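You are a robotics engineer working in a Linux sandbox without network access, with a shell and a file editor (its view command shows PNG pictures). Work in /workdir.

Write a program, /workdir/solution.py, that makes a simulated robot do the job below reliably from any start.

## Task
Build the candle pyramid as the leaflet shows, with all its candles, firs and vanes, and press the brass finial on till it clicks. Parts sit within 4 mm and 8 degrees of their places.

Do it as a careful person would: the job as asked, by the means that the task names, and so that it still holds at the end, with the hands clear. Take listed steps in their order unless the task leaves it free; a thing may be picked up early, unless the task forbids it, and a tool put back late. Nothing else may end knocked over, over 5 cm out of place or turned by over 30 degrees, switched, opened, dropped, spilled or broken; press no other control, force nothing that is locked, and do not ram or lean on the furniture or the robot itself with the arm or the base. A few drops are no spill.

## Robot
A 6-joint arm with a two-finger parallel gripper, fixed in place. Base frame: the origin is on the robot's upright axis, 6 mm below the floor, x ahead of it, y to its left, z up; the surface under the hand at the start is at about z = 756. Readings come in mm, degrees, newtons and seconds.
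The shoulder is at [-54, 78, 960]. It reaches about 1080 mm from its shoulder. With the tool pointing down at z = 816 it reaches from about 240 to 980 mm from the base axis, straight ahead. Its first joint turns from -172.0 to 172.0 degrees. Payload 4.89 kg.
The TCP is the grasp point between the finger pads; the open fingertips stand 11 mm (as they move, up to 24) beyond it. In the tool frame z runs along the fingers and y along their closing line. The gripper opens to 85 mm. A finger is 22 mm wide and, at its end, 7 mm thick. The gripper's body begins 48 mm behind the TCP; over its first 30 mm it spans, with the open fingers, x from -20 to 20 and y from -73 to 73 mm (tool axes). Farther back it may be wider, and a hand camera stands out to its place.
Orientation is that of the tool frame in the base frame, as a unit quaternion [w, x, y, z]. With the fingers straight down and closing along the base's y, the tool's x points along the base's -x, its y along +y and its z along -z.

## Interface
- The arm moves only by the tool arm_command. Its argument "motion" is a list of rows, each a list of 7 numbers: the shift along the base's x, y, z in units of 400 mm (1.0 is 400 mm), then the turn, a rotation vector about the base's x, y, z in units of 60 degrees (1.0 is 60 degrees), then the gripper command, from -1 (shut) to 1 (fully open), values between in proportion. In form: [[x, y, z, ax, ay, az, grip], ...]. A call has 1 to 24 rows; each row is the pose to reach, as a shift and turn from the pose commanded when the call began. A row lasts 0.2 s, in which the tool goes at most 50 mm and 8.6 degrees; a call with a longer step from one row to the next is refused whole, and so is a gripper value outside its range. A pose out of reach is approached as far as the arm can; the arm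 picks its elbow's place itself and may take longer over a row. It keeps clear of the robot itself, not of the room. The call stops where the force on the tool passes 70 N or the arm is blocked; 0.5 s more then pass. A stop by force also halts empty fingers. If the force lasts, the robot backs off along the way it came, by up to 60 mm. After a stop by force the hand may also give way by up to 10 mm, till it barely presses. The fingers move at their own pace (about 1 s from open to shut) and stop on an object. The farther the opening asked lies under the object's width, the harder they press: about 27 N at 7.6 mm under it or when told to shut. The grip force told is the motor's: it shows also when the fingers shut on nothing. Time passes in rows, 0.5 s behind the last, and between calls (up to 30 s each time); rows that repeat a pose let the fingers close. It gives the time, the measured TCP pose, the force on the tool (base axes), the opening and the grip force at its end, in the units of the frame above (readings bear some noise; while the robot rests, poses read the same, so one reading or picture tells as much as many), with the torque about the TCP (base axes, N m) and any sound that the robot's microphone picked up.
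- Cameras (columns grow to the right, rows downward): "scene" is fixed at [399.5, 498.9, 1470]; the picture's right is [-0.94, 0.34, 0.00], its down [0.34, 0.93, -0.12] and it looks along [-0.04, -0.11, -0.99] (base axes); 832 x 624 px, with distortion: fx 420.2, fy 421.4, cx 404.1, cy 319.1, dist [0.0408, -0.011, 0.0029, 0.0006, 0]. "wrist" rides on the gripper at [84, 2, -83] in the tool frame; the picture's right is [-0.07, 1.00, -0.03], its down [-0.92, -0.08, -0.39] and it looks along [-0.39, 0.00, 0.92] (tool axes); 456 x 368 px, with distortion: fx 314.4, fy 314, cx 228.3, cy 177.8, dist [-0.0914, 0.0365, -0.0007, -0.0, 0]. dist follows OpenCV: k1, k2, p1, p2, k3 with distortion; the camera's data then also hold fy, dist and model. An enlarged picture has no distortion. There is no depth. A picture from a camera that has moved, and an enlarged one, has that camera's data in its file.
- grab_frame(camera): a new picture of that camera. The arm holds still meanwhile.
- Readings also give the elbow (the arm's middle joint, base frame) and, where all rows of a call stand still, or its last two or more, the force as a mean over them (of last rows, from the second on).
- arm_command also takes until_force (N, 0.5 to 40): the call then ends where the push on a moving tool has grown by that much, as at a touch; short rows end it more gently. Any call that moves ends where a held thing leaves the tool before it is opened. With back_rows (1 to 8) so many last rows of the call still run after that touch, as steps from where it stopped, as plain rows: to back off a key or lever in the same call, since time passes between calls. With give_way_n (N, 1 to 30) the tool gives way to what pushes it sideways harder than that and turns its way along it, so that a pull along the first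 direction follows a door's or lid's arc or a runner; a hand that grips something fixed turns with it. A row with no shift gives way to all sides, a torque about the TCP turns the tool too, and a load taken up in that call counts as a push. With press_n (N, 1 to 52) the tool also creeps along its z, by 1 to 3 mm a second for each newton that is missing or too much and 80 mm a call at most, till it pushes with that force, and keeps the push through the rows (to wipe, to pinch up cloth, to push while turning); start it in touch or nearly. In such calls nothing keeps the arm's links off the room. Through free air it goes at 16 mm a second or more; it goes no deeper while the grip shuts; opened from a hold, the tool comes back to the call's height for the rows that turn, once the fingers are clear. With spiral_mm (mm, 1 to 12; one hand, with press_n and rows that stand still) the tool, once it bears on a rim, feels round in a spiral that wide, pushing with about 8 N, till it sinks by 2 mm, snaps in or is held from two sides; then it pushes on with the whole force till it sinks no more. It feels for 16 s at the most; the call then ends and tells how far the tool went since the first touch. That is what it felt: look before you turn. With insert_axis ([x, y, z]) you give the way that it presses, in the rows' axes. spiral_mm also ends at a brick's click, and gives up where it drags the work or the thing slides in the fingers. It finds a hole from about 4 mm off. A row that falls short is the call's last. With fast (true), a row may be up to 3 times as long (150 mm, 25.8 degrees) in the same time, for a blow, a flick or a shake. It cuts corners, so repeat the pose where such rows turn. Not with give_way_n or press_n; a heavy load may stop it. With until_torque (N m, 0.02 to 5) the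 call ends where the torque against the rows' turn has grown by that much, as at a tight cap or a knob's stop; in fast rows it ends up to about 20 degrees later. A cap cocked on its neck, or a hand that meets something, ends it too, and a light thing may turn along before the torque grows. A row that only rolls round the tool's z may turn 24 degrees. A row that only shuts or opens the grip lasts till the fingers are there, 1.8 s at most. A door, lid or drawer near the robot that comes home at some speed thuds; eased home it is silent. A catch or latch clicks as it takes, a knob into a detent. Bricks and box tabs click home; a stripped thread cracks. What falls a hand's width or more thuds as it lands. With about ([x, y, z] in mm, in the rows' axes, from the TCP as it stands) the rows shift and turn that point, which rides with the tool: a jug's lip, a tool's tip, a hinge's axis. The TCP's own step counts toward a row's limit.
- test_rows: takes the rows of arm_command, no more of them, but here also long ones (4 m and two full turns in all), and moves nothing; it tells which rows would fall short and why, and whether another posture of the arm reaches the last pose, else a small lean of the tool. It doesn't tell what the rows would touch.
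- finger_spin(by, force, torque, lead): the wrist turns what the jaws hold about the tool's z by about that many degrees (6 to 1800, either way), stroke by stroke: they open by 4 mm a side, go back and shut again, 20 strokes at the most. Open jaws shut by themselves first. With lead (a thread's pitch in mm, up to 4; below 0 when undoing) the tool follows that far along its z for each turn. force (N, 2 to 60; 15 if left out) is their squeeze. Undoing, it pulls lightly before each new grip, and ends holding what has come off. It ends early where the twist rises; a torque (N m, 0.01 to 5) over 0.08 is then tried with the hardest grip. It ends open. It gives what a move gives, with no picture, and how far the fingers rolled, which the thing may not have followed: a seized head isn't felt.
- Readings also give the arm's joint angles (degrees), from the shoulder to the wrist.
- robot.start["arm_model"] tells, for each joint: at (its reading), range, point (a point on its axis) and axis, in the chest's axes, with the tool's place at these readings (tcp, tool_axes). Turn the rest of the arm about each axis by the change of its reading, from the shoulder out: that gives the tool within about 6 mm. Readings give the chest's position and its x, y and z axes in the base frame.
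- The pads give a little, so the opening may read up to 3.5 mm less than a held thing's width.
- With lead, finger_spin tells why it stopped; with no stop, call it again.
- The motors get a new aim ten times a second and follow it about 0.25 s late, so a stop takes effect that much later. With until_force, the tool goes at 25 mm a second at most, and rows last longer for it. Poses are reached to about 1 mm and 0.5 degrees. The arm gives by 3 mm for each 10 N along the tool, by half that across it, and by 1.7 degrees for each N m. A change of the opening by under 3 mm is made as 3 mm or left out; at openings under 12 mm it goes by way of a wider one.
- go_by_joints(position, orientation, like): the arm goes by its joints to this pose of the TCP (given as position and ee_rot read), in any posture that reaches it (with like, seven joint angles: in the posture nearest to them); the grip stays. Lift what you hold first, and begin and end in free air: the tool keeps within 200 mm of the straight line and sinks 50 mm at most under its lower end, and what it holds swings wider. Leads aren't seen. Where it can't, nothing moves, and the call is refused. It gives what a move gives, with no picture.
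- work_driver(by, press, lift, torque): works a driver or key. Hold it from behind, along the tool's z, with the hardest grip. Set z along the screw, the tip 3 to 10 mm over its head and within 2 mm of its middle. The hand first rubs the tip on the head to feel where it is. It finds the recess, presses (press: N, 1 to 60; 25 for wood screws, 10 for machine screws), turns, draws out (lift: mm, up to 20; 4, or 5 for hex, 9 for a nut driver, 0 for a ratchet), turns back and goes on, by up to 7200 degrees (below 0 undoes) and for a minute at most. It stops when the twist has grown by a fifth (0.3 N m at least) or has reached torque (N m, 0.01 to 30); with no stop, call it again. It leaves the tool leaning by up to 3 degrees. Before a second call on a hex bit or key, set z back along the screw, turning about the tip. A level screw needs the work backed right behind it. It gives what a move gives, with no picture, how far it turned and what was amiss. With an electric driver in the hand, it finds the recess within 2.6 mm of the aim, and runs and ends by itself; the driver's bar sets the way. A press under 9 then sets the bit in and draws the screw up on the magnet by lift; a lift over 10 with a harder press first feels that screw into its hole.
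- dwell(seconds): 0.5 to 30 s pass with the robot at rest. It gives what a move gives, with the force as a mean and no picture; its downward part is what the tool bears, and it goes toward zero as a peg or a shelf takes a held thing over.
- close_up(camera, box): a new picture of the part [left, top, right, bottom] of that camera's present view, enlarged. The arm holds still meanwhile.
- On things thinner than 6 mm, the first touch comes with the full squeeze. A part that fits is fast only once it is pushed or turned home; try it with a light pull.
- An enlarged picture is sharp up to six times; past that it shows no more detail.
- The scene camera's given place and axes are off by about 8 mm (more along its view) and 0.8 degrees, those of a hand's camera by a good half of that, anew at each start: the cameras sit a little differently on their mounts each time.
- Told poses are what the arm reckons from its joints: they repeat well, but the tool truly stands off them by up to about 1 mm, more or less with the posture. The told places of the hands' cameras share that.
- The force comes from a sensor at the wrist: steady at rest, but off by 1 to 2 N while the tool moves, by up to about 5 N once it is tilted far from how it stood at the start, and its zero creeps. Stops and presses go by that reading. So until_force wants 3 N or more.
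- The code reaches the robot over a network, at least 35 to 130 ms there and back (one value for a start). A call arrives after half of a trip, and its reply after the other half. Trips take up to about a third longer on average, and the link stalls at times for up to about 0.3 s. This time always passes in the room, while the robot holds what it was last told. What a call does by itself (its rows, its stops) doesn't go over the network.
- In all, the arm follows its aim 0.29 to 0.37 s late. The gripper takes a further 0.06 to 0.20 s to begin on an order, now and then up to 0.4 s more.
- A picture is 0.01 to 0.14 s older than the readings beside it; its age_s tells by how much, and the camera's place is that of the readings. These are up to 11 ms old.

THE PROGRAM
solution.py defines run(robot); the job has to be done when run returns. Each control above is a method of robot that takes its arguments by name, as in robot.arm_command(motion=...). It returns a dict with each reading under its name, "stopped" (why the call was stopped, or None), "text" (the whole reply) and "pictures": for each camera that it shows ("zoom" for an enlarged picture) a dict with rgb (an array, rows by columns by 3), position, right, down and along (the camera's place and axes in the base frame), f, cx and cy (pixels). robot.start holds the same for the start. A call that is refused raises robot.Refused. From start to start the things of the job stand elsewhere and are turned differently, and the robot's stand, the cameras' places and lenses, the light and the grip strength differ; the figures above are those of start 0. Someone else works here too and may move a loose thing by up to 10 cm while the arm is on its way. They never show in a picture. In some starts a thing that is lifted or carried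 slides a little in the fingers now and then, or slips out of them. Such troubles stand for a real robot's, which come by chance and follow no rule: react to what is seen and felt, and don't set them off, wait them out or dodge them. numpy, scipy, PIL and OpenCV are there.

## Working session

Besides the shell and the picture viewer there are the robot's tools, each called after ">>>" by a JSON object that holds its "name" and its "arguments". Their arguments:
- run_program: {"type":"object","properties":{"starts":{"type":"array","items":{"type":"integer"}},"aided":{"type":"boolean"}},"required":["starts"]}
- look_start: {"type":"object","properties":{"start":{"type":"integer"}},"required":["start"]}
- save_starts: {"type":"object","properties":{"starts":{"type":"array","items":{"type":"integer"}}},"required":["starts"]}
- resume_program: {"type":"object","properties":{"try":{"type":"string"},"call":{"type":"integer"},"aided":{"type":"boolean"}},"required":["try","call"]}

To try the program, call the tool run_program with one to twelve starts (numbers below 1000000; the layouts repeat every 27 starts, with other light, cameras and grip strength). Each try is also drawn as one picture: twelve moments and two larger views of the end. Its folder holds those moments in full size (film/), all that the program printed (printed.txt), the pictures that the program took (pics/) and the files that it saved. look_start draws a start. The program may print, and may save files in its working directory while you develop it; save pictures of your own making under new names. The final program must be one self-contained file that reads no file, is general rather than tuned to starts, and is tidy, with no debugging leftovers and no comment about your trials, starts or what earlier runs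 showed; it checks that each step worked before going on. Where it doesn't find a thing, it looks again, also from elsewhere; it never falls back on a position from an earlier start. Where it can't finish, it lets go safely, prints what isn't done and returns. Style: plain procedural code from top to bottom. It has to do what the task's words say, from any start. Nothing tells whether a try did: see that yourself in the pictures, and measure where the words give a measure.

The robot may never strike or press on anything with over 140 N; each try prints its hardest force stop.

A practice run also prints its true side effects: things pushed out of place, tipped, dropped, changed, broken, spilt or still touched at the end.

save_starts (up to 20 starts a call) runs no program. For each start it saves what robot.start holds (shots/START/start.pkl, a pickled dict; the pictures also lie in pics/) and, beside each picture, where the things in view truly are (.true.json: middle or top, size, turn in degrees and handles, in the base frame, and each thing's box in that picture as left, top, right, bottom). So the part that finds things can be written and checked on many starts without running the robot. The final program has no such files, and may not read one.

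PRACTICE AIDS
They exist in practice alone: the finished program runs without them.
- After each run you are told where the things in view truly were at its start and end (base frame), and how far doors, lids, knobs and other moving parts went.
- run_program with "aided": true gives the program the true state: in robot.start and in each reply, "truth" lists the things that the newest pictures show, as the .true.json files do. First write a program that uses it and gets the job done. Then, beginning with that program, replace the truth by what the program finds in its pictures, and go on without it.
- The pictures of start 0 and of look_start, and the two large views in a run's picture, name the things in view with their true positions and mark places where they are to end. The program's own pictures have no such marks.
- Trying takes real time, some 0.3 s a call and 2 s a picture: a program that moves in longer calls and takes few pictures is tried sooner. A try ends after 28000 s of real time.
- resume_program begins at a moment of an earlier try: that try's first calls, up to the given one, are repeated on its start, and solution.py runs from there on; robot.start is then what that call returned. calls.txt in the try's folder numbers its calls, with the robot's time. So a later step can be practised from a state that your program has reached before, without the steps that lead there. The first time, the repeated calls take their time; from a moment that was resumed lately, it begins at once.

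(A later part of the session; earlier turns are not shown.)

```bash
cd /workdir && cat src/70_places.py src/75_look.py src/80_steps.py
```

```text
# ---------------------------------------------------------------- where the parts go

# For each part: the part that carries it, its seats on that part and how deep it goes on or in.
SEATS = {"candle": ("base", [shift(*cup, 1) for cup in CUPS], 13),
         "turntable": ("base", [shift(z=3)], 12),
         "fir": ("turntable", [seat @ shift(z=-6.8) for seat in FIR_SEATS], 7),
         "shaft": ("turntable", [shift(z=14)], 20),
         "pillar": ("base", [shift(*post, -14.3) for post in POSTS], 14.3),
         "crossbar": ("base", [shift(z=100.4)], 60),
         "hub": ("shaft", [shift(z=115)], 28),
         "vane": ("hub", VANE_SEATS, 13),
         "finial": ("shaft", [shift(z=131)], 12)}


def built(*kinds):
    return [thing for thing in S["things"] if thing["kind"] in kinds and thing["built"]]


def loose(*kinds):
    return [thing for thing in S["things"] if thing["kind"] in kinds and not thing["built"]]


def seat_pose(kind, number):
    carrier, seats, _ = SEATS[kind]
    seat = seats[number].copy()
    seat[:3, 3] *= S["scale"]
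    pose = level(built(carrier)[0]["pose"] @ seat)
    if kind != "vane":
        pose[:3, :3] = S["base"]["pose"][:3, :3]
    if kind == "crossbar":
        left, right = sorted((top_of(pillar) for pillar in built("pillar")), key=lambda top: top @ pose[:3, 0])
        pose = shift(*(left + right)[:2] / 2, pose[2, 3]) @ turn(Z * bearing(right - left))
    return pose


def top_of(thing):
    """The upper end of a round part's axis."""
    return max(carry(thing["pose"], [0 * Z, 2 * thing["shape"]["middle"]]), key=lambda end: end[2])


def free_seats(kind):
    return [number for number in range(STEPS[kind]) if all(thing["seat"] != number for thing in built(kind))]


def free_spots(thing, rest):
    """Roomy places on the mat to put a thing down so that it rests in the given way."""
    points = obstacles(thing)
    tree = cKDTree(points[:, :2])
    rest = shift(*-carry(rest, thing["shape"]["middle"])[:2]) @ rest
    spots = []
    for yaw in [0] if thing["kind"] in ROUND and rest[2, 2] > 0.99 else range(0, 360, 30):
        poses = [S["ground"] @ shift(u, v) @ turn(Z * yaw) @ rest for u in range(-240, 241, 20) for v in range(-120, 121, 20)]
        outline = thing["shape"]["skin"][::len(thing["shape"]["skin"]) // 30]
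        room = np.array([tree.query(carry(pose, outline)[:, :2])[0].min() for pose in poses])
        room *= reachable([shift(*pose[:3, 3] + 30 * Z) @ pointing_down(facing(pose[:3, 3])) for pose in poses], 50)
        spots += [poses[k] for k in np.argsort(-room)[:1] if room[k] > 12]
    return spots


def plan_relay(thing):
    """A plan to put the thing down where, and so turned that, it can be taken better, or None."""
    kind = thing["kind"]
    if kind == "vane":
        roll = np.degrees(np.arctan2(thing["pose"][2, 1], thing["pose"][2, 2]))
        rests = [lying_vane(-30 + wrap(roll + 30) * share) for share in (0, 0.3, 0.5, 0.7, 1)]
    else:
        rests = [resting(kind, turn(Y * tilt)) for tilt in {"finial": (0, 90)}.get(kind, [90 * (kind in ROUND)])]
    for rest in rests:
        spots = free_spots(thing, rest)
        found = spots and plan(thing, spots)
        if found:
            return dict(found, spot=spots[found["place"]], cost=found["cost"] + 100)
    return None


def plan_part(thing):
    """A plan that brings the part to a free seat, else to a spot on the way; None if it can't be taken."""
    seats = free_seats(thing["kind"])
    limit = {"crossbar": 30, "finial": 24}.get(thing["kind"], 75) + 5 * S["setbacks"]
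    found = plan(thing, [seat_pose(thing["kind"], number) for number in seats], limit)
    return dict(found, seat=seats[found["place"]]) if found else plan_relay(thing)


# ---------------------------------------------------------------- keeping track of things

def look(point, distance, yaw, aside=0.0):
    """Takes the hand camera to where it sees the point, farther off where things are in the way."""
    points = obstacles()
    for extra, swing in itertools.product((0, 25, 50, 80, 120, 170), (0, 30, -30)):
        pose = viewpoint(point, distance + extra, yaw + swing, aside=aside)
        if reachable(pose)[0] and gap(pose, S["width"], points, 20) >= 20:
            return travel(pose)
    return False


def heading(tool):
    return bearing(tool[:3, 1]) - 90


def close_views(things, yaw):
    """Enlarged pictures of the things from the left and from the right."""
    points = np.vstack([corners_of(thing) for thing in things])
    middle = (points.min(0) + points.max(0)) / 2
    distance = 175 + norm(points - middle).max()
    return [snap(points, 10) for aside in (-0.33, 0.33) if look(middle, distance, yaw, aside)]


def refit(thing, views, slack, reach=3.0, frame=None):
    around = others(thing)
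    found = judge(fit(thing, views, slack, reach, frame, around), views, around)
    log_fit(thing, found, views)  #DEV
    return found


def settle(thing, found):
    """Takes over a fitted pose if the pictures bear it out. The base takes along all that is built on it."""
    if found["merit"] > 0.3:
        change = found["pose"] @ inv(thing["pose"])
        for moved in built("base", *STEPS) if thing is S["base"] else [thing]:
            moved["pose"] = change @ moved["pose"]
    return found["merit"] > 0.3


def measure(thing, yaw):
    """Finds a thing's pose closely from two sides. Tells whether it is still about where it was."""
    views, start, fits = close_views([thing], yaw), thing["pose"], []
    for flip in (0, 180) if thing["kind"] == "finial" else [0]:
        for offset in (0 * X, 3 * X, -3 * X, 3 * Y, -3 * Y, 3 * Z, -3 * Z):
            thing["pose"] = shift(*offset) @ start @ turn_about(thing["shape"]["middle"], X * flip)
            fits.append(fit(thing, views, (5, 5, 4, 8, 8, 8), around=others(thing)))
    thing["pose"] = start
    found = judge(max(fits, key=lambda found: found["support"]), views, others(thing))
    log_fit(thing, found, views)  #DEV
    return settle(thing, found)


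def forget(thing):
    """Strikes a part off the known things, so that it is searched for again. Returns its kind."""
    S["things"] = others(thing)
    S["lost"].append(dict(thing, sought=False))
    if S["held"] is thing:
        S["held"] = None
    return thing["kind"]


def find_lost():
    """Searches round the places where parts were last seen."""
    for thing in S["lost"]:
        if not thing["sought"] and missing(thing["kind"]):
            spot = carry(inv(S["ground"]), middle_of(thing)) * [1, 1, 0]
            point, side = carry(S["ground"], spot), np.sign(posture(S["tool"])[0][0, 5] + 1e-6)
            set_grip(85)
            views = [snap() for offset in (-100 * side, 100 * side) for aside in (-0.25, 0.25)
                     if look(point, 330, facing(point, offset), aside)]
            search([thing["kind"]], views, np.maximum(spot[:2] - 150, TABLE[0]), np.minimum(spot[:2] + 150, TABLE[1]))
            log_search(thing["kind"], views)  #DEV
        thing["sought"] = True


def check_surroundings(thing, yaw):
    """Makes sure that the loose parts round this one still stand where they did."""
    if look(middle_of(thing), 320, yaw):
        view, gone = snap(), []
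        for part in loose(*STEPS):
            if in_picture(view, project(view, corners_of(part))[0]).all() and norm(middle_of(part) - middle_of(thing)) < 220:
                found = refit(part, [view], (2, 2, 1, 2, 2, 3))
                if found["shown"] > 20 and found["merit"] < 0.22:
                    gone.append(forget(part))
        if gone:
            raise Mishap(f"a {gone[0]} is not where it was")


def check_hold():
    """Finds how the held part sits in the fingers. It counts as not having slid unless the picture says so."""
    thing, tool = S["held"], S["tool"]
    corners = corners_of(thing)
    views = [snap(corners[carry(inv(tool), corners)[:, 2] > -30], 10)]
    around, pad = others(thing), carry(tool, Z * (fingertip(S["width"]) - 8))
    frame = shift(*pad - tool[:3, 3]) @ tool
    firm = fit(thing, views, (0.3, 1, 0.1, 2, 0.7, 3), 1.5, frame, around)
    slides = [frame @ shift(x, 0, z) @ turn(Y * pitch) @ inv(frame) @ firm["pose"] for x, z, pitch in (
        (0, 0, 0), (5, 0, 0), (-5, 0, 0), (0, 5, 0), (0, -5, 0), (0, 11, 0), (0, 2, 12), (0, 2, -12), (0, 2, 25), (0, 2, -25))]
    slid = max((fit(dict(thing, pose=pose), views, (3, 0.5, 5, 2, 10, 2), 4, frame, around) for pose in slides),
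               key=lambda found: found["support"])
    jump = norm(carry(firm["pose"] @ inv(thing["pose"]), pad) - pad)
    found = judge(slid if slid["support"] > firm["support"] + (0.06 if jump < 1.2 else 0) else firm, views, around)
    log_hold(thing, firm, slid, found, views)  #DEV
    if found["merit"] < 0.2:
        raise Mishap(f"the {thing['kind']} can't be made out in the fingers")
    thing.update({"pose": found["pose"], "in hand": inv(tool) @ found["pose"]})


# ---------------------------------------------------------------- taking and placing parts

def go(goal):
    if not travel(goal):
        raise Mishap("the arm did not get to where it should")


def creep(goal, step, force):
    """Moves straight to the pose in short rows. Tells whether it touched something on the way."""
    return bool(move(line(S["tool"], goal, step), 2, until_force=force)["stopped"])


def clear_of(thing, tool):
    """The pose on the way out from a grasp at which the fingertips are above the thing."""
    rise = corners_of(thing)[:, 2].max() + 15 - carry(tool, hand_corners(round(S["width"])))[:, 2].min()
    return shift(*way_out(tool) * max(rise, 30)) @ tool


def pick(thing, chosen):
    """Takes the thing with the planned grasp and lifts it clear."""
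    set_grip(chosen["width"] + PLAY, 0)
    go(drawn_in(clear_of(thing, thing["pose"] @ chosen["grasp"]), 3))
    if not settle(thing, refit(thing, [snap(corners_of(thing), 8)], (2, 2, 0.1, 0.2, 0.2, 1), 2)):
        raise Mishap(f"a {forget(thing)} is not where it was")
    grasp = thing["pose"] @ chosen["grasp"]
    if creep(shift(*way_out(grasp) * 16) @ grasp, 5, 6) or creep(grasp, 1.6, 5):
        raise Mishap(f"the fingers met something on the way to a {thing['kind']}")
    set_grip(chosen["width"] - 9, 2)
    if not -3.6 < S["width"] - chosen["width"] < 3:
        raise Mishap(f"the fingers did not close on the {thing['kind']} as they should")
    thing["in hand"] = inv(S["tool"]) @ thing["pose"]
    S["held"] = thing
    move(line(S["tool"], drawn_in(shift(z=22) @ S["tool"], 2), 5))


def release():
    """Opens the fingers and backs off from the part."""
    thing, S["held"] = S["held"], None
    set_grip(S["width"] + PLAY + 0.5, 2)
    away = drawn_in(clear_of(thing, S["tool"]), 2)
    free = drawn_in(shift(*way_out(S["tool"]) * 18) @ S["tool"], 2)
    move(line(S["tool"], free, 6) + line(free, away, 15), 2)


def best_turn(thing, place):
    """Of the turns that leave the held part alike, the one in which the hand best brings it to the place."""
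    turns = alike(thing["kind"])
    grasp = {"tool": inv(thing["in hand"]), "width": S["width"]}
    _, index = best_pose(place @ turns, grasp, near_obstacles(thing, place @ turns))
    if index is None:
        _, index = best_pose(shift(z=2) @ place @ turns, grasp, near_obstacles(thing, place @ turns))
    if index is None:
        raise Mishap(f"the {thing['kind']} sits too badly in the fingers to be placed")
    return turns[index]


def holding_at(pose, height=0.0):
    """The tool pose that has the held part this high over a pose."""
    return shift(z=height) @ pose @ inv(S["held"]["in hand"])


def put_down(thing, spot):
    check_hold()
    spot = spot @ best_turn(thing, spot)
    go(holding_at(spot, 20))
    check_hold()
    creep(holding_at(spot, 3), 4, 4) or creep(holding_at(spot, -1), 0.5, 3)
    release()


def sight_seat(kind):
    """Fits what carries a kind of part to a picture from where the hand now is."""
    for host in built(*{"crossbar": ("pillar", "shaft"), "finial": ("hub",)}.get(kind, SEATS[kind][:1])):
        slack = (2, 2, 0.05, 0, 0, 0.5) if host is S["base"] else (1, 1, 0.05, 0.1, 0.1, 15)
        view = snap([S["held"]["pose"][:3, 3] * [1, 1, 0] + Z * host["pose"][2, 3]], 55) if host is S["base"] else snap(
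            corners_of(host), 6)
        settle(host, refit(host, [view], slack, 3, level(host["pose"])))


def insert(thing, number):
    """Brings the held part over its seat and lowers it till it is home."""
    kind, depth = thing["kind"], SEATS[thing["kind"]][2] * S["scale"]
    check_hold()
    spin = best_turn(thing, seat_pose(kind, number))
    go(holding_at(seat_pose(kind, number) @ spin, depth + (70 if kind in ("hub", "turntable") else 20)))
    sight_seat(kind)
    check_hold()
    seat, height = seat_pose(kind, number) @ spin, depth
    for x, y in ((0, 0), (0, 0), (1.2, 0), (-1.2, 0), (0, 1.2), (0, -1.2), (2.4, 0), (-2.4, 0)):
        aim = shift(*carry(turn(Z * heading(S["tool"])), [x, y, 0])) @ seat
        move(line(S["tool"], holding_at(aim, height + 3), 12), 2)
        move([holding_at(aim, height + 2)])
        log_pic(thing, "over")  #DEV
        touched = creep(holding_at(aim, height - 3), 0.6, 3.5) or creep(holding_at(aim, -4), 1, 5)
        height = (thing["pose"] @ inv(spin))[2, 3] - (seat @ inv(spin))[2, 3]
        log("insert", kind, x, y, "touched", touched, "height %.2f" % height)  #DEV
        if height < 3:
            break
        log_pic(thing, "stuck")  #DEV
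        move([shift(z=3) @ S["tool"]])
        check_hold()
    else:
        raise Mishap(f"the {kind} did not go in")
    if kind == "finial":
        reply = move([S["tool"]] * 10, press_n=45)
        log(reply["text"])  #DEV
    thing.update(built=True, seat=number)
    release()


def check_seated(thing):
    seen = measure(thing, heading(S["tool"]))
    seat = seat_pose(thing["kind"], thing["seat"])
    off = norm(middle_of(thing) - carry(seat, thing["shape"]["middle"]))
    tilt = abs(wrap(angle_between(thing["pose"][:3, 2], Z), 180))
    log("seated", thing["kind"], (middle_of(thing) - carry(seat, thing["shape"]["middle"])).round(2), "tilt %.1f" % tilt, "yaw %.1f" % bearing((inv(S["base"]["pose"]) @ thing["pose"])[:3, 0]))  #DEV
    if not seen or off > 4 or tilt > 7:
        thing["built"] = False
        raise Mishap(f"the {thing['kind'] if seen else forget(thing)} is not in its place")


def add_part(kind):
    """Brings one part of this kind into the pyramid, or at least to where it can be taken better."""
    find_lost()
    if not loose(kind):
        set_grip(85)
        search(STEPS, overview(S["ground"]), *TABLE)
    for thing in sorted(loose(kind), key=lambda part: (part.get("tries", 0), abs(part["pose"][2, 2]))):
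        chosen = plan_part(thing)
        if chosen:
            break
    else:
        raise Mishap(f"no {kind} can be found and taken")
    thing["tries"] = thing.get("tries", 0) + 1
    yaw = heading(thing["pose"] @ chosen["grasp"])
    check_surroundings(thing, yaw)
    if not measure(thing, yaw):
        raise Mishap(f"a {forget(thing)} is not where it was")
    chosen = plan_part(thing)
    if not chosen:
        raise Mishap(f"the {kind} can't be taken where it is")
    log_plan(thing, chosen)  #DEV
    pick(thing, chosen)
    if "seat" in chosen:
        insert(thing, chosen["seat"])
        check_seated(thing)
    else:
        put_down(thing, chosen["spot"])


def recover():
    """Gets the hand empty and up in free air."""
    if not S["held"]:
        set_grip(max(S["grip"], S["width"] + PLAY))
    move(climb(S["tool"], 70, Z if S["held"] else way_out(S["tool"])))
    thing = S["held"]
    if thing:
        rest = resting(thing["kind"], shift(*-thing["pose"][:3, 3]) @ thing["pose"])
        spots = np.array(free_spots(thing, rest))
        put_down(thing, spots[strain(spots @ inv(thing["in hand"])).argmin()])


def build(kind):
    """Does one step of the leaflet. Tells whether it is done."""
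    S["setbacks"] = 0
    for _ in range(2 * STEPS[kind] + 4):
        try:
            log_state(kind)  #DEV
            add_part(kind)
            S["setbacks"] = 0
        except Mishap as trouble:
            print(f"Trying again: {trouble}.")
            S["setbacks"] += 1
            recover()
        if not free_seats(kind):
            return True
    return False


def run(robot):
    start = robot.start
    S.update(robot=robot, lenses=start.get("pictures"), grip=85.0, held=None, things=[], lost=[], setbacks=0,
             dice=np.random.default_rng(0))
    if not resumed(robot):  #DEV
        note(start)
        read_arm(start)
        S["mount"] = S["told mount"] = inv(S["tool"]) @ camera_pose(start["pictures"]["wrist"])
        if not survey():
            print("Nothing is built: the pyramid's base was not found.")
            return
    for kind in STEPS:
        if free_seats(kind) and not build(kind):
            break
    print("Not done:", ", ".join(kind for kind in STEPS if free_seats(kind)))
```

```bash
cd /workdir; cat dev/hooks.py dev/v.py dev/lib.py dev/build.sh dev/t_plan.py; ls runs
```

```text
import pickle, time, os
np.set_printoptions(suppress=True, linewidth=200, precision=2)
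DEV = dict(n=0, t0=time.time(), t=0, calls=0)
def log(*a):
    with open('log.txt', 'a') as f: print(f"[{DEV['t']:.0f}|{time.time()-DEV['t0']:.0f}|c{DEV['calls']}]", *a, file=f)
_print = print
def print(*a, **k):
    _print(*a, **k)
    if not k: log('PRINT', *a)
class Counting:
    def __init__(s, r): s.r = r; s.Refused = r.Refused; s.start = r.start
    def __getattr__(s, n):
        def f(**k):
            DEV['calls'] += 1; return getattr(s.r, n)(**k)
        return f
def log_reply(r, o):
    DEV['t'] = r['time']
    extra = {k: v for k, v in r.items() if k not in ('time','position','ee_rot','force','torque','grip_width','grasp_force','joint angles','elbow','chest position','chest axes','text','pictures','stopped','mean force','truth') and not k.startswith('joints allow') and 'as much as was asked' not in str(v)}
    if o or extra or r['stopped']:
        log('  mv', o, np.array(r['position']), 'F', np.array(r.get('mean force', r['force'])), 'w', r['grip_width'], (r['stopped'] or '')[:60], str(extra)[:400] if extra else '')
def slim(v): return {k: v[k] for k in ('rgb','f','centre','eye','tool','width','distance')}
def bare(t): return {k: v for k, v in t.items() if k != 'shape'}
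def dump(tag, **k):
    DEV['n'] += 1; os.makedirs('d', exist_ok=True)
    pickle.dump(dict(k, tag=tag, scale=S['scale'], ground=S['ground'], things=[bare(t) for t in S['things']]), open(f"d/{DEV['n']:03d}.pkl", 'wb')); return f"#{DEV['n']}"
def delta(a, b, R=np.eye(3)):
    return f"d{(middle_of(b)-middle_of(a))@R} r{(turn_between(a['pose'], b['pose'])@R).round(1)} s{b['support']:.2f}"
def log_fit(t, f, views):
    if len(views) == 1 and views[0]['f'] < 340 and f['merit'] > .3 and not t['built']: return
    log(dump('fit', views=[slim(v) for v in views], before=bare(t), found=bare(f)), 'fit', t['kind'], len(views), delta(t, f), f"m{f['merit']:.2f} n{f['shown']:.0f} tilt{angle_between(f['pose'][:3,2],Z):.1f} z{(f['pose'][2,3]-S['ground'][2,3])/S['scale']:.1f}")
def log_hold(t, firm, slid, f, views):
    R = S['tool'][:3, :3]
    log(dump('hold', views=[slim(v) for v in views], before=bare(t), found=bare(f)), 'hold', delta(t, firm, R), '| slid', delta(t, slid, R), 'SLID' if f['pose'] is slid['pose'] else '', f"m{f['merit']:.2f}")
def log_pic(t, tag):
    v = snap([t['pose'][:3, 3] if t['pose'][2, 2] > 0 else carry(t['pose'], 2*t['shape']['middle'])], {'crossbar': 90, 'hub': 45, 'turntable': 60}.get(t['kind'], 22))
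    log(dump(tag, views=[slim(v)], found=bare(t), before=bare(t)), tag)
def log_search(kind, views):
    log(dump('search', views=[slim(v) for v in views]), 'search', kind, [(carry(inv(S['ground']), middle_of(t)).round(), round(t['merit'], 2)) for t in loose(kind)])
def log_plan(t, c):
    T = t['pose'] @ c['grasp']
    log('plan', t['kind'], carry(inv(S['ground']), middle_of(t)).round(), f"cost {c['cost']:.0f} w {c['width']:.1f} lean {angle_between(T[:3,2],-Z):.0f} seat {c.get('seat')} tip", carry(c['grasp'], Z*fingertip(c['width'])).round(1))
def log_state(kind):
    st = {k: v for k, v in S.items() if k not in ('robot', 'shapes', 'things', 'base', 'lost')}
    os.makedirs('st', exist_ok=True)
    pickle.dump(dict(st, things=[bare(t) for t in S['things']], lost=[bare(t) for t in S['lost']]), open(f"st/{DEV['calls']}.pkl", 'wb')); log('=====', kind)
def resumed(robot):
    S['robot'] = Counting(robot)
    if robot.start['time'] < 1: return False
    path = open('/workdir/dev/resume.txt').read().strip(); S.update(pickle.load(open(path, 'rb'))); make_shapes(S['scale'])
    DEV['calls'] = int(os.path.basename(path)[:-4])
    for t in S['things'] + S['lost']: t['shape'] = S['shapes'][t['kind']]
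    S['base'] = S['things'][0]; note(robot.start); return True
"""v.py RUN COLS WIDTH n[:view][r] ... -> dev/a.png ; r = raw"""
exec(open('/workdir/dev/lib.py').read())
def getd(run,n):
    d=pickle.load(open(glob.glob(f'/workdir/runs/{run}*/d/{int(n):03d}.pkl')[0],'rb'))
    if S.get('scale')!=d['scale']: make_shapes(d['scale'])
    for t in d['things']+[d[k] for k in ('before','found') if k in d]: t['shape']=S['shapes'][t['kind']]
    S.update(ground=d['ground'],things=d['things'],base=d['things'][0],lost=[],held=None)
    if 'found' in d:
        d['me']=min((t for t in d['things'] if t['kind']==d['found']['kind']),key=lambda t:abs(t['pose']-d['before']['pose']).sum()); d['around']=others(d['me'])
    if d['views']: S['mount']=inv(d['views'][0]['tool'])@d['views'][0]['eye']
    return d
if __name__=='__main__' and sys.argv[0].endswith('v.py'):
    run,cols,w=sys.argv[1],int(sys.argv[2]),int(sys.argv[3]); ims=[];nm=[]
    for a in sys.argv[4:]:
        if '_' in a: run=a; continue
        raw=a.endswith('r'); a=a.rstrip('r'); n,*k=a.split(':'); d=getd(run,n)
        for v in ([d['views'][int(k[0])]] if k else d['views']):
            T=[] if raw else [d['found']] if d['tag'] in('fit','hold') else d['things']
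            ims.append(overlay(v,T,d.get('around',d['things'])+([d['me']] if 'me' in d and len(T)>1 else []))); nm.append(f"{n} {d['tag']}")
    mont(ims,cols,w,names=nm)
import glob,pickle,json,time,sys,os
for _f in sorted(glob.glob('/workdir/src/*.py')): exec(compile(open(_f).read(),_f,'exec'))
np.set_printoptions(suppress=True,linewidth=200,precision=2)
def load(start):
    D=pickle.load(open(sorted(glob.glob(f'/workdir/runs/*_start{start}/survey.pkl'))[-1],'rb')); S.clear(); S.update(D['S']); return D
def mont(ims,cols,w=456,out='/workdir/dev/a.png',names=None):
    ims=[cv2.resize(i,(w,int(i.shape[0]*w/i.shape[1])),interpolation=cv2.INTER_AREA) for i in ims]; h=max(i.shape[0] for i in ims)
    M=np.zeros((h*(-(-len(ims)//cols)),w*cols,3),np.uint8)
    for k,i in enumerate(ims):
        i=np.ascontiguousarray(i); cv2.putText(i,str(names[k] if names else k),(3,12),0,0.42,(255,255,0),1,cv2.LINE_AA)
        M[h*(k//cols):h*(k//cols)+i.shape[0],w*(k%cols):w*(k%cols+1)]=i
    cv2.imwrite(out,M[...,::-1])
def loadc(start):
    """calibrated survey"""
    D=pickle.load(open(f'/workdir/cache/c{start}.pkl','rb')); S.clear(); S.update(D['S']); [v.update(distance=330) for v in D['V']+D['B']]; return D
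def pmap(f,xs):
    import multiprocessing as mp
    cv2.setNumThreads(1)
    with mp.Pool(2) as p: return p.map(f,xs,1)
def overlay(view,things,around=(),k=2,crop=None):
    im=cv2.resize(view['rgb'],None,fx=k,fy=k,interpolation=cv2.INTER_CUBIC)
    for t in things:
        ch,tr=visible_edges(view,t,[a for a in around if a is not t],500)
        for p,w in zip(project(view,carry(t['pose'],t['shape']['points'][ch]))[0],tr):
            cv2.circle(im,tuple((((p+.5)*k-.5)*16).astype(int).tolist()),12,(0,255,0) if w==1 else (0,255,255),-1,cv2.LINE_AA,4)
    if crop is not None:
        p=project(view,corners_of(crop))[0]*k; c=(p.min(0)+p.max(0))/2; r=int(np.ptp(p,axis=0).max()*.6+8*k)
        im=cv2.getRectSubPix(im,(2*r,2*r),tuple(np.clip(c,0,np.array(im.shape[1::-1])-1).tolist()))
    return im
shapes=make_shapes
def loads(start):
    D=loadc(start); S.update(pickle.load(open(f'/workdir/cache/s{start}.pkl','rb'))); return D
def best_views(V,t,n):
    ok=[v for v in V if in_picture(v,project(v,middle_of(t)[None])[0],20)[0] and not hidden(v,middle_of(t)[None],[])[0]]
    return sorted(ok,key=lambda v:norm(v['eye'][:3,3]-middle_of(t)))[:n]
def upto(s,kind):
    D=loads(s); S.update(dice=np.random.default_rng(0),setbacks=0,held=None)
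    for f in (grasps,hand_boxes,hand_corners): f.cache_clear()
    for k in STEPS:
        if k==kind: break
        for n,t in enumerate(loose(k)): t.update(pose=seat_pose(k,n),seat=n,built=True)
    return D
def desc(g): T=g['tool']; return f"c{g['cost']:.0f} p{np.degrees(np.arcsin(T[0,2])):.0f} r{np.degrees(np.arctan2(T[1,2],-T[2,2])):.0f} tip{carry(T,Z*fingertip(g['width'])).round(1)} w{g['width']:.1f}"
def why(t,poses,G=None,n=4):
    pts=near_obstacles(t,poses); R=[]
    for g in G or grasps(t['kind']):
        T=poses@g['tool']; c=strain(T)
        for k in np.flatnonzero(c<np.inf):
            w=g['width']; cs=carry(T[k],np.vstack([hand_corners(round(w)),hand_corners(round(w+PLAY))])); gr=over_ground(cs).min()
            if gr<0: R.append((gr-1,gr,0,0,0,g,T[k])); continue
            b=pts[pts[:,2]>cs[:,2].min()]
            a=min(gap(T[k],w,pts),gap(T[k],w+PLAY,pts)); room=min(gap(shift(*way_out(T[k])*r)@T[k],w+PLAY,b) for r in (0,12,28,50,80)) if a>0 else 0
            ag=arm_gap(T[k],b) if room>0 else 0
            R.append((min(gr,a,room,ag/10)+.01*min(gr,2),gr,a,room,ag,g,T[k]))
    print(' reachable',len(R))
    for r in sorted(R,key=lambda r:-r[0])[:n]: print('  ground %.1f gap %.1f room %.1f arm %.0f'%r[1:5],desc(r[5]),'lean %.0f'%angle_between(r[6][:3,2],-Z))
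#!/bin/bash
# build.sh -> dev build with logging; build.sh final -> stripped build
cd /workdir
if [ "$1" = final ]; then cat src/*.py | grep -v '#DEV$'; else cat src/*.py dev/hooks.py "$@"; fi | python3 -c "import sys; sys.stdout.write(sys.stdin.read().rstrip()+'\n')" > solution.py; python3 -m py_compile solution.py && wc -l solution.py
exec(open('/workdir/dev/lib.py').read())
def one(s):
    D=loads(s); S.update(dice=np.random.default_rng(0),setbacks=0,held=None); msg=f'{s}'; t0=time.time()
    for f in (grasps,hand_boxes,hand_corners): f.cache_clear()
    for kind in STEPS:
        msg+=' '+kind[:3]+':'
        for _ in range(STEPS[kind]+2):
            if not loose(kind): break
            P=[(p,t) for t in loose(kind) for p in [plan_part(t)] if p]
            if not P: msg+='NONE'; t=loose(kind)[0]; p=dict(seat=free_seats(kind)[0])
            else:
                p,t=(max if kind=='vane' else min)(P,key=lambda x:x[0]['cost']); l=angle_between((t['pose']@p['grasp'])[:3,2],-Z)
                msg+=f"{p['cost']:.0f}"+(f"/{l:.0f}" if l>7 else '')+','
            if 'spot' in p: t['pose']=p['spot']
            else: t.update(pose=seat_pose(kind,p['seat']),seat=p['seat'],built=True)
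    return msg+f' t{time.time()-t0:.0f}'
print('\n'.join(pmap(one,[int(a) for a in sys.argv[1:]] or range(108,135))))
002_start1
004_start0
005_start0
006_start0
007_start0
009_start108
009_start109
009_start110
010_start111
010_start112
010_start113
010_start114
010_start115
010_start116
010_start117
010_start118
010_start119
010_start120
010_start121
010_start122
011_start123
011_start124
011_start125
011_start126
011_start127
011_start128
011_start129
011_start130
011_start131
011_start132
011_start133
011_start134
012_start113
012_start122
```

```bash
cd /workdir && cut -c1-260 runs/012_start122/log.txt | head -170
```

```text
[59|74|c43] ===== candle
[91|94|c49] #1 fit candle 2 d[ 0.28  0.34 -0.08] r[-0.2 -0.2  0.9] s0.85 m0.85 n103 tilt0.1 z-0.3
[91|95|c49] plan candle [ 209. -110.   37.] cost 3 w 13.0 lean 0 seat 0 tip [ 0.   0.  32.1]
[96|98|c52] #2 fit candle 1 d[-0.11  0.04  0.  ] r[ 0.  0. -0.] s0.83 m0.83 n52 tilt0.1 z-0.3
[99|100|c53]   mv {'until_force': 6} [692.2 271.5 829.3] F [0.7  0.1  0.12] w 19.5  
[102|103|c54]   mv {'until_force': 5} [692.3 271.5 814.1] F [0.32 0.08 0.21] w 19.5  
[106|110|c57] #3 hold d[-0.21  0.09 -0.02] r[ 0.2 -0.1 -0.1] s0.64 | slid d[-2.71  0.24  2.45] r[ 0.4  1.9 -0.2] s0.65  m0.64
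[110|114|c59] #4 fit base 1 d[0.59 0.71 0.  ] r[-0. -0.  0.] s0.77 m0.77 n54 tilt0.0 z18.0
[110|115|c60] #5 hold d[-0.32  0.11 -0.03] r[-0.2 -0.1 -0.1] s0.60 | slid d[-3.15  0.52  2.48] r[ 0.5  2.4 -0.7] s0.63  m0.59
[113|118|c63] #6 over
[116|123|c64]   mv {'until_force': 3.5} [623.7 493.3 842. ] F [ 0.42 -0.03  1.18] w 12.8  
[119|133|c65]   mv {'until_force': 5} [623.6 492.8 831.1] F [0.5 0.3 0.4] w 12.8 stopped in row 15: the force on the tool changed by as much  
[119|133|c65] insert candle 0 0 touched True height -0.92
[129|142|c71] #7 fit candle 2 d[-0.21 -0.42 -0.54] r[-0.1  0.3 -0. ] s0.81 m0.81 n103 tilt0.1 z17.4
[129|142|c71] seated candle [-0.07 -0.35 -1.47] tilt 0.1 yaw -15.0
[129|142|c71] ===== candle
[137|150|c77] #8 fit candle 2 d[ 0.52  0.16 -0.26] r[-0.1 -0.1 -1.5] s0.79 m0.79 n103 tilt0.1 z-0.1
[137|150|c77] plan candle [209. -66.  38.] cost 3 w 13.0 lean 0 seat 1 tip [ 0.   0.  32.1]
[141|153|c80] #9 fit candle 1 d[ 0.1  -0.13  0.  ] r[-0.1  0.  -0. ] s0.87 m0.87 n52 tilt0.1 z-0.1
[144|155|c81]   mv {'until_force': 6} [703.1 313.1 830.4] F [ 0.35 -0.01  0.23] w 20.4  
[148|157|c82]   mv {'until_force': 5} [703.8 314.  813.6] F [ 0.29 -0.02  0.37] w 20.4  
[152|164|c85] #10 hold d[0.07 0.43 0.  ] r[ 0.7 -0.   0. ] s0.67 | slid d[-4.61  0.76  4.55] r[ 1.   3.9 -0.4] s0.64  m0.67
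[156|170|c87] #11 fit base 1 d[-0.26 -0.29 -0.  ] r[-0.  -0.  -0.1] s0.74 m0.74 n51 tilt0.0 z18.0
[156|171|c88] #12 hold d[0.06 0.05 0.01] r[-0.3  0.  -0.3] s0.59 | slid d[-1.61  0.12  1.83] r[-0.2  1.3 -0.3] s0.60  m0.59
[159|174|c91] #13 over
[162|179|c92]   mv {'until_force': 3.5} [455.2 536.1 840.9] F [0.13 0.28 1.27] w 12.8  
[166|190|c93]   mv {'until_force': 5} [454.7 536.2 830.2] F [1.2 0.7 0.6] w 12.8 stopped in row 14: the force on the tool changed by as much  
[166|190|c93] insert candle 0 0 touched True height -1.12
[175|199|c99] #14 fit candle 2 d[-0.29  0.53 -0.27] r[-0.   0.2  1.2] s0.82 m0.82 n103 tilt0.1 z17.5
[175|199|c99] seated candle [-0.27  0.13 -1.39] tilt 0.1 yaw 61.0
[175|199|c99] ===== candle
[183|206|c105] #15 fit candle 2 d[0.71 0.09 0.11] r[-0.2  0.1 -1.6] s0.86 m0.86 n103 tilt0.1 z-0.4
[183|206|c105] plan candle [210.  21.  37.] cost 3 w 13.0 lean 0 seat 2 tip [ 0.   0.  32.1]
[188|210|c108] #16 fit candle 1 d[-0.27  0.16  0.  ] r[ 0.  0. -0.] s0.85 m0.85 n52 tilt0.1 z-0.4
[191|212|c109]   mv {'until_force': 6} [725.1 398.2 830.1] F [ 0.15 -0.03  0.09] w 20.4  
[194|214|c110]   mv {'until_force': 5} [725.  398.2 813.7] F [0.15 0.13 0.17] w 20.4  
[198|222|c113] #17 hold d[-0.19  0.13 -0.02] r[0.  0.1 0.1] s0.67 | slid d[ 0.14  0.12 -0.45] r[ 0.  -0.1  0.1] s0.68  m0.67
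[201|225|c115] #18 fit base 1 d[ 0.44  0.21 -0.  ] r[0. 0. 0.] s0.73 m0.73 n47 tilt0.0 z18.0
[201|226|c116] #19 hold d[-0.33 -0.26 -0.02] r[-0.  -0.4 -0.2] s0.60 | slid d[-1.27 -0.24  0.91] r[-0.   0.2 -0.2] s0.63  m0.60
[204|230|c119] #20 over
[207|236|c120]   mv {'until_force': 3.5} [601.4 407.2 840.7] F [ 0.7  -0.31  1.58] w 12.4  
[210|245|c121]   mv {'until_force': 5} [601.8 407.  834.9] F [ 0.4  0.  -1.1] w 12.4 stopped in row 10: the force on the tool changed by as much  
[210|245|c121] insert candle 0 0 touched True height 3.12
[210|246|c122] #21 stuck
[211|250|c124] #22 hold d[-0.04  0.18 -0.  ] r[ 0.2  0.  -0.1] s0.55 | slid d[-3.16  0.19  6.11] r[ 0.7 13.8 -0.3] s0.55  m0.55
[214|259|c127] #23 over
[216|268|c128]   mv {'until_force': 3.5} [601.6 406.9 835.4] F [1.2 0.1 0. ] w 12.4 stopped in row 9: the force on the tool changed by as much a 
[216|268|c128] insert candle 0 0 touched True height 3.63
[216|269|c129] #24 stuck
[217|274|c131] #25 hold d[-0.01  0.15  0.  ] r[-0.1 -0.1 -0.1] s0.54 | slid d[-0.02  0.15 -0.14] r[-0.1 -0.5 -0.1] s0.54  m0.54
[220|284|c134] #26 over
[222|289|c135]   mv {'until_force': 3.5} [602.5 407.4 838.1] F [ 0.2 -0.2 -0.7] w 12.4 stopped in row 4: the force on the tool changed by as much a 
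[222|289|c135] insert candle 1.2 0 touched True height 6.32
[222|291|c136] #27 stuck
[223|296|c138] #28 hold d[-0.02  0.17 -0.  ] r[ 0.  -0.1 -0.1] s0.57 | slid d[-4.67  0.34  6.7 ] r[ 0.3 11.1 -0.5] s0.65 SLID m0.65
[226|301|c141] #29 over
[229|306|c142]   mv {'until_force': 3.5} [593.  401.2 840.6] F [0.37 0.41 1.86] w 12.4  
[231|313|c143]   mv {'until_force': 5} [593.1 401.5 837.2] F [ 0.5  0.4 -0.4] w 12.4 stopped in row 8: the force on the tool changed by as much a 
[231|313|c143] insert candle -1.2 0 touched True height 0.14
[240|322|c149] #30 fit candle 2 d[-5.31 -1.56  5.08] r[-3.9 -9.4 13.7] s0.25 m0.25 n103 tilt10.3 z25.3
[240|322|c149] seated candle [-0.57  0.09  0.14] tilt 0.4 yaw 15.0
[240|322|c149] PRINT Trying again: the candle is not in its place.
[244|324|c151] ===== candle
[260|338|c161] #31 search candle [(array([181., -27.,  38.]), np.float64(0.71)), (array([83., -7., 61.]), np.float64(0.74))]
[272|347|c168] #32 fit candle 2 d[-0.42  0.06 -0.54] r[-0.  -0.   0.6] s0.85 m0.85 n104 tilt10.9 z25.8
[272|348|c168] plan candle [82. -7. 61.] cost 5 w 13.0 lean 11 seat 3 tip [ 0.   0.  32.1]
[278|352|c171] #33 fit candle 1 d[0.89 0.49 0.  ] r[-0.  -0.  -0.1] s0.82 m0.82 n52 tilt10.9 z25.8
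[282|354|c172]   mv {'until_force': 6} [592.2 402.6 853.1] F [0.46 0.25 0.19] w 18.9  
[285|356|c173]   mv {'until_force': 5} [592.6 401.4 837.2] F [ 0.58 -0.29  0.09] w 18.9  
[289|367|c176] #34 hold d[-0.06  0.45 -0.  ] r[ 0.2  0.1 -0.3] s0.59 | slid d[-0.88  0.49  0.8 ] r[ 0.2  0.7 -0.4] s0.63  m0.58
[293|372|c178] #35 fit base 1 d[-0.91 -0.7   0.  ] r[0. 0. 0.] s0.81 m0.81 n53 tilt0.0 z18.0
[293|373|c179] #36 hold d[-0.39  0.11 -0.04] r[-0.2 -0.3  0. ] s0.55 | slid d[-0.37  0.05 -0.22] r[-0.3 -0.4  0. ] s0.64 SLID m0.64
[296|377|c182] #37 over
[299|382|c183]   mv {'until_force': 3.5} [432.7 449.9 842. ] F [ 0.1 -0.1 -0.8] w 12.8 stopped in row 10: the force on the tool changed by as much  
[299|382|c183] insert candle 0 0 touched True height 10.12
[299|382|c184] #38 stuck
[300|385|c186] #39 hold d[-0.11  0.2  -0.  ] r[ 0.7  0.1 -0.1] s0.45 | slid d[-5.45  0.01  6.38] r[0.2 9.9 0.2] s0.56 SLID m0.56
[303|390|c189] #40 over
[306|392|c190]   mv {'until_force': 3.5} [441.6 447.5 844.1] F [-0.19 -0.31 -0.7 ] w 12.8  
[309|398|c191]   mv {'until_force': 5} [441.8 447.9 837.7] F [-0.6  0.4 -1.1] w 12.8 stopped in row 10: the force on the tool changed by as much  
[309|398|c191] insert candle 0 0 touched True height 0.85
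[318|406|c197] #41 fit candle 2 d[ 4.67 -0.57 -2.39] r[-5.8  6.9 -6.8] s0.33 m0.33 n103 tilt9.2 z17.9
[318|406|c197] seated candle [ 4.41 -0.16 -1.54] tilt 9.2 yaw 113.2
[318|406|c197] PRINT Trying again: the candle is not in its place.
[322|409|c199] ===== candle
[331|417|c205] #42 fit candle 2 d[ 0.17  0.09 -0.09] r[0.  0.1 1.9] s0.87 m0.87 n106 tilt0.1 z-0.0
[331|418|c205] plan candle [181. -27.  38.] cost 3 w 13.0 lean 0 seat 2 tip [-0.   0.  32.1]
[337|422|c208] #43 fit candle 1 d[-0.22  0.33  0.  ] r[-0. -0.  0.] s0.85 m0.85 n53 tilt0.1 z-0.0
[340|424|c209]   mv {'until_force': 6} [685.4 359.9 830. ] F [0.36 0.11 0.17] w 19.1  
[343|426|c210]   mv {'until_force': 5} [686.5 359.5 814.6] F [0.05 0.02 0.21] w 19.1  
[347|435|c213] #44 hold d[-0.11 -0.05 -0.  ] r[-0.2 -0.1 -0.5] s0.58 | slid d[-0.77  0.37  0.11] r[ 0.7  0.9 -0.6] s0.63  m0.58
[353|441|c215] #45 fit base 1 d[ 0.91 -0.05  0.  ] r[-0. -0.  0.] s0.79 m0.79 n53 tilt0.0 z18.0
[353|442|c216] #46 hold d[-0.07  0.13  0.  ] r[ 1.1 -0.1  0.2] s0.62 | slid d[-6.1  -0.03  5.87] r[0.4 5.  0.5] s0.66  m0.62
[356|446|c219] #47 over
[359|452|c220]   mv {'until_force': 3.5} [601.1 406.1 841.5] F [-0.25  0.39  1.47] w 12.8  
[363|466|c221]   mv {'until_force': 5} [600.9 406.1 831.1] F [-0.39  0.2   6.78] w 12.8 stopped in row 16: the force on the tool changed by as much  
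[363|466|c221] insert candle 0 0 touched True height -1.24
[372|474|c227] #48 fit candle 2 d[-0.82 -0.21  0.14] r[ 0.5 -0.7 -0.7] s0.82 m0.82 n103 tilt0.8 z17.8
[372|474|c227] seated candle [-0.81 -0.22 -1.11] tilt 0.8 yaw -150.5
[372|474|c227] ===== candle
[382|482|c233] #49 fit candle 2 d[ 2.37 -0.56  7.4 ] r[ 7.5  2.4 -1. ] s0.81 m0.81 n105 tilt10.2 z25.9
[382|483|c233] plan candle [-81.  -1.  61.] cost 5 w 13.0 lean 10 seat 3 tip [ 0.  -0.  32.1]
[386|485|c236] #50 fit candle 1 d[0.03 0.17 0.  ] r[ 0.  0. -0.] s0.81 m0.81 n52 tilt10.2 z25.9
[389|487|c237]   mv {'until_force': 6} [443.1 446.3 852.8] F [-0.11 -0.31 -0.48] w 19.9  
[392|489|c238]   mv {'until_force': 5} [442.2 448.4 837.3] F [-0.12 -0.4  -0.67] w 19.9  
[396|499|c241] #51 hold d[0.05 0.18 0.01] r[ 0.3  0.2 -0.3] s0.61 | slid d[-5.43  0.42  5.49] r[ 0.4  4.8 -0.6] s0.61  m0.61
[398|502|c243] #52 fit base 1 d[-0.25  0.86 -0.  ] r[-0.  -0.   0.1] s0.71 m0.71 n46 tilt0.0 z18.0
[398|503|c244] #53 hold d[-0.17 -0.08 -0.01] r[ 0.2 -0.  -0.5] s0.50 | slid d[-5.69  0.04  5.44] r[ 0.1  4.6 -0.6] s0.60 SLID m0.60
[401|506|c247] #54 over
[404|509|c248]   mv {'until_force': 3.5} [427.2 446.3 846.1] F [ 0.15 -0.14 -0.01] w 12.8  
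[406|513|c249]   mv {'until_force': 5} [427.1 446.1 843.6] F [0.5 0.2 0.5] w 12.8 stopped in row 7: the force on the tool changed by as much a 
[406|513|c249] insert candle 0 0 touched True height 6.87
[406|514|c250] #55 stuck
[407|517|c252] #56 hold d[0.07 0.13 0.02] r[-0.3  0.1 -0.2] s0.58 | slid d[-0.31  0.02  2.47] r[-0.1  7.3 -0.2] s0.66 SLID m0.66
[410|520|c255] #57 over
[412|524|c256]   mv {'until_force': 3.5} [423.  443.8 842.6] F [ 0.91 -0.09  2.47] w 12.8  
[415|532|c257]   mv {'until_force': 5} [424.  444.4 837.4] F [ 1.9  1.2 -0.8] w 12.8 stopped in row 9: the force on the tool changed by as much a 
[415|532|c257] insert candle 0 0 touched True height -0.64
[424|541|c263] #58 fit candle 2 d[-0.24 -3.83 -2.43] r[ 2.   4.6 -0.1] s0.10 m0.08 n104 tilt5.0 z15.8
[424|541|c263] seated candle [ 0.59  0.18 -0.64] tilt 0.0 yaw 105.1
[424|541|c263] PRINT Trying again: the candle is not in its place.
[427|543|c265] ===== candle
[444|558|c275] #59 search candle []
[484|604|c306] PRINT Trying again: no candle can be found and taken.
[499|612|c308] ===== candle
[537|655|c339] PRINT Trying again: no candle can be found and taken.
[552|663|c341] ===== candle
[590|706|c372] PRINT Trying again: no candle can be found and taken.
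[604|714|c374] ===== candle
[642|759|c405] PRINT Trying again: no candle can be found and taken.
[657|768|c407] ===== candle
[697|813|c438] PRINT Trying again: no candle can be found and taken.
[712|821|c440] ===== candle
[752|866|c471] PRINT Trying again: no candle can be found and taken.
[766|874|c473] PRINT Not done: candle, turntable, fir, shaft, pillar, crossbar, hub, vane, finial
```

View /workdir/start0/pics/000_scene.png

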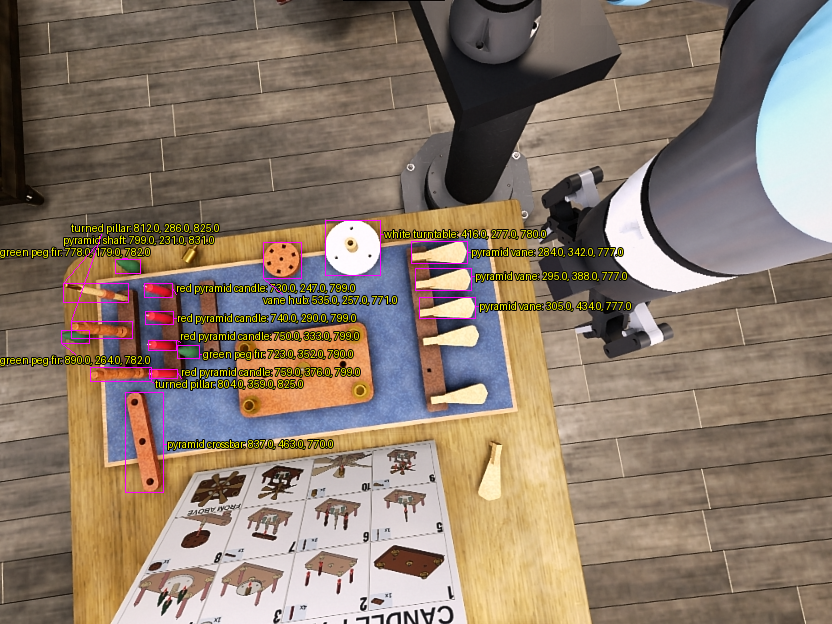

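```bash
cd /workdir && export OMP_NUM_THREADS=1 && python3 dev/v.py 012_start122 4 456 17 19 20r 21r 24r 27r 28 28r 30r 36 36r
```

```text
(no output)
```

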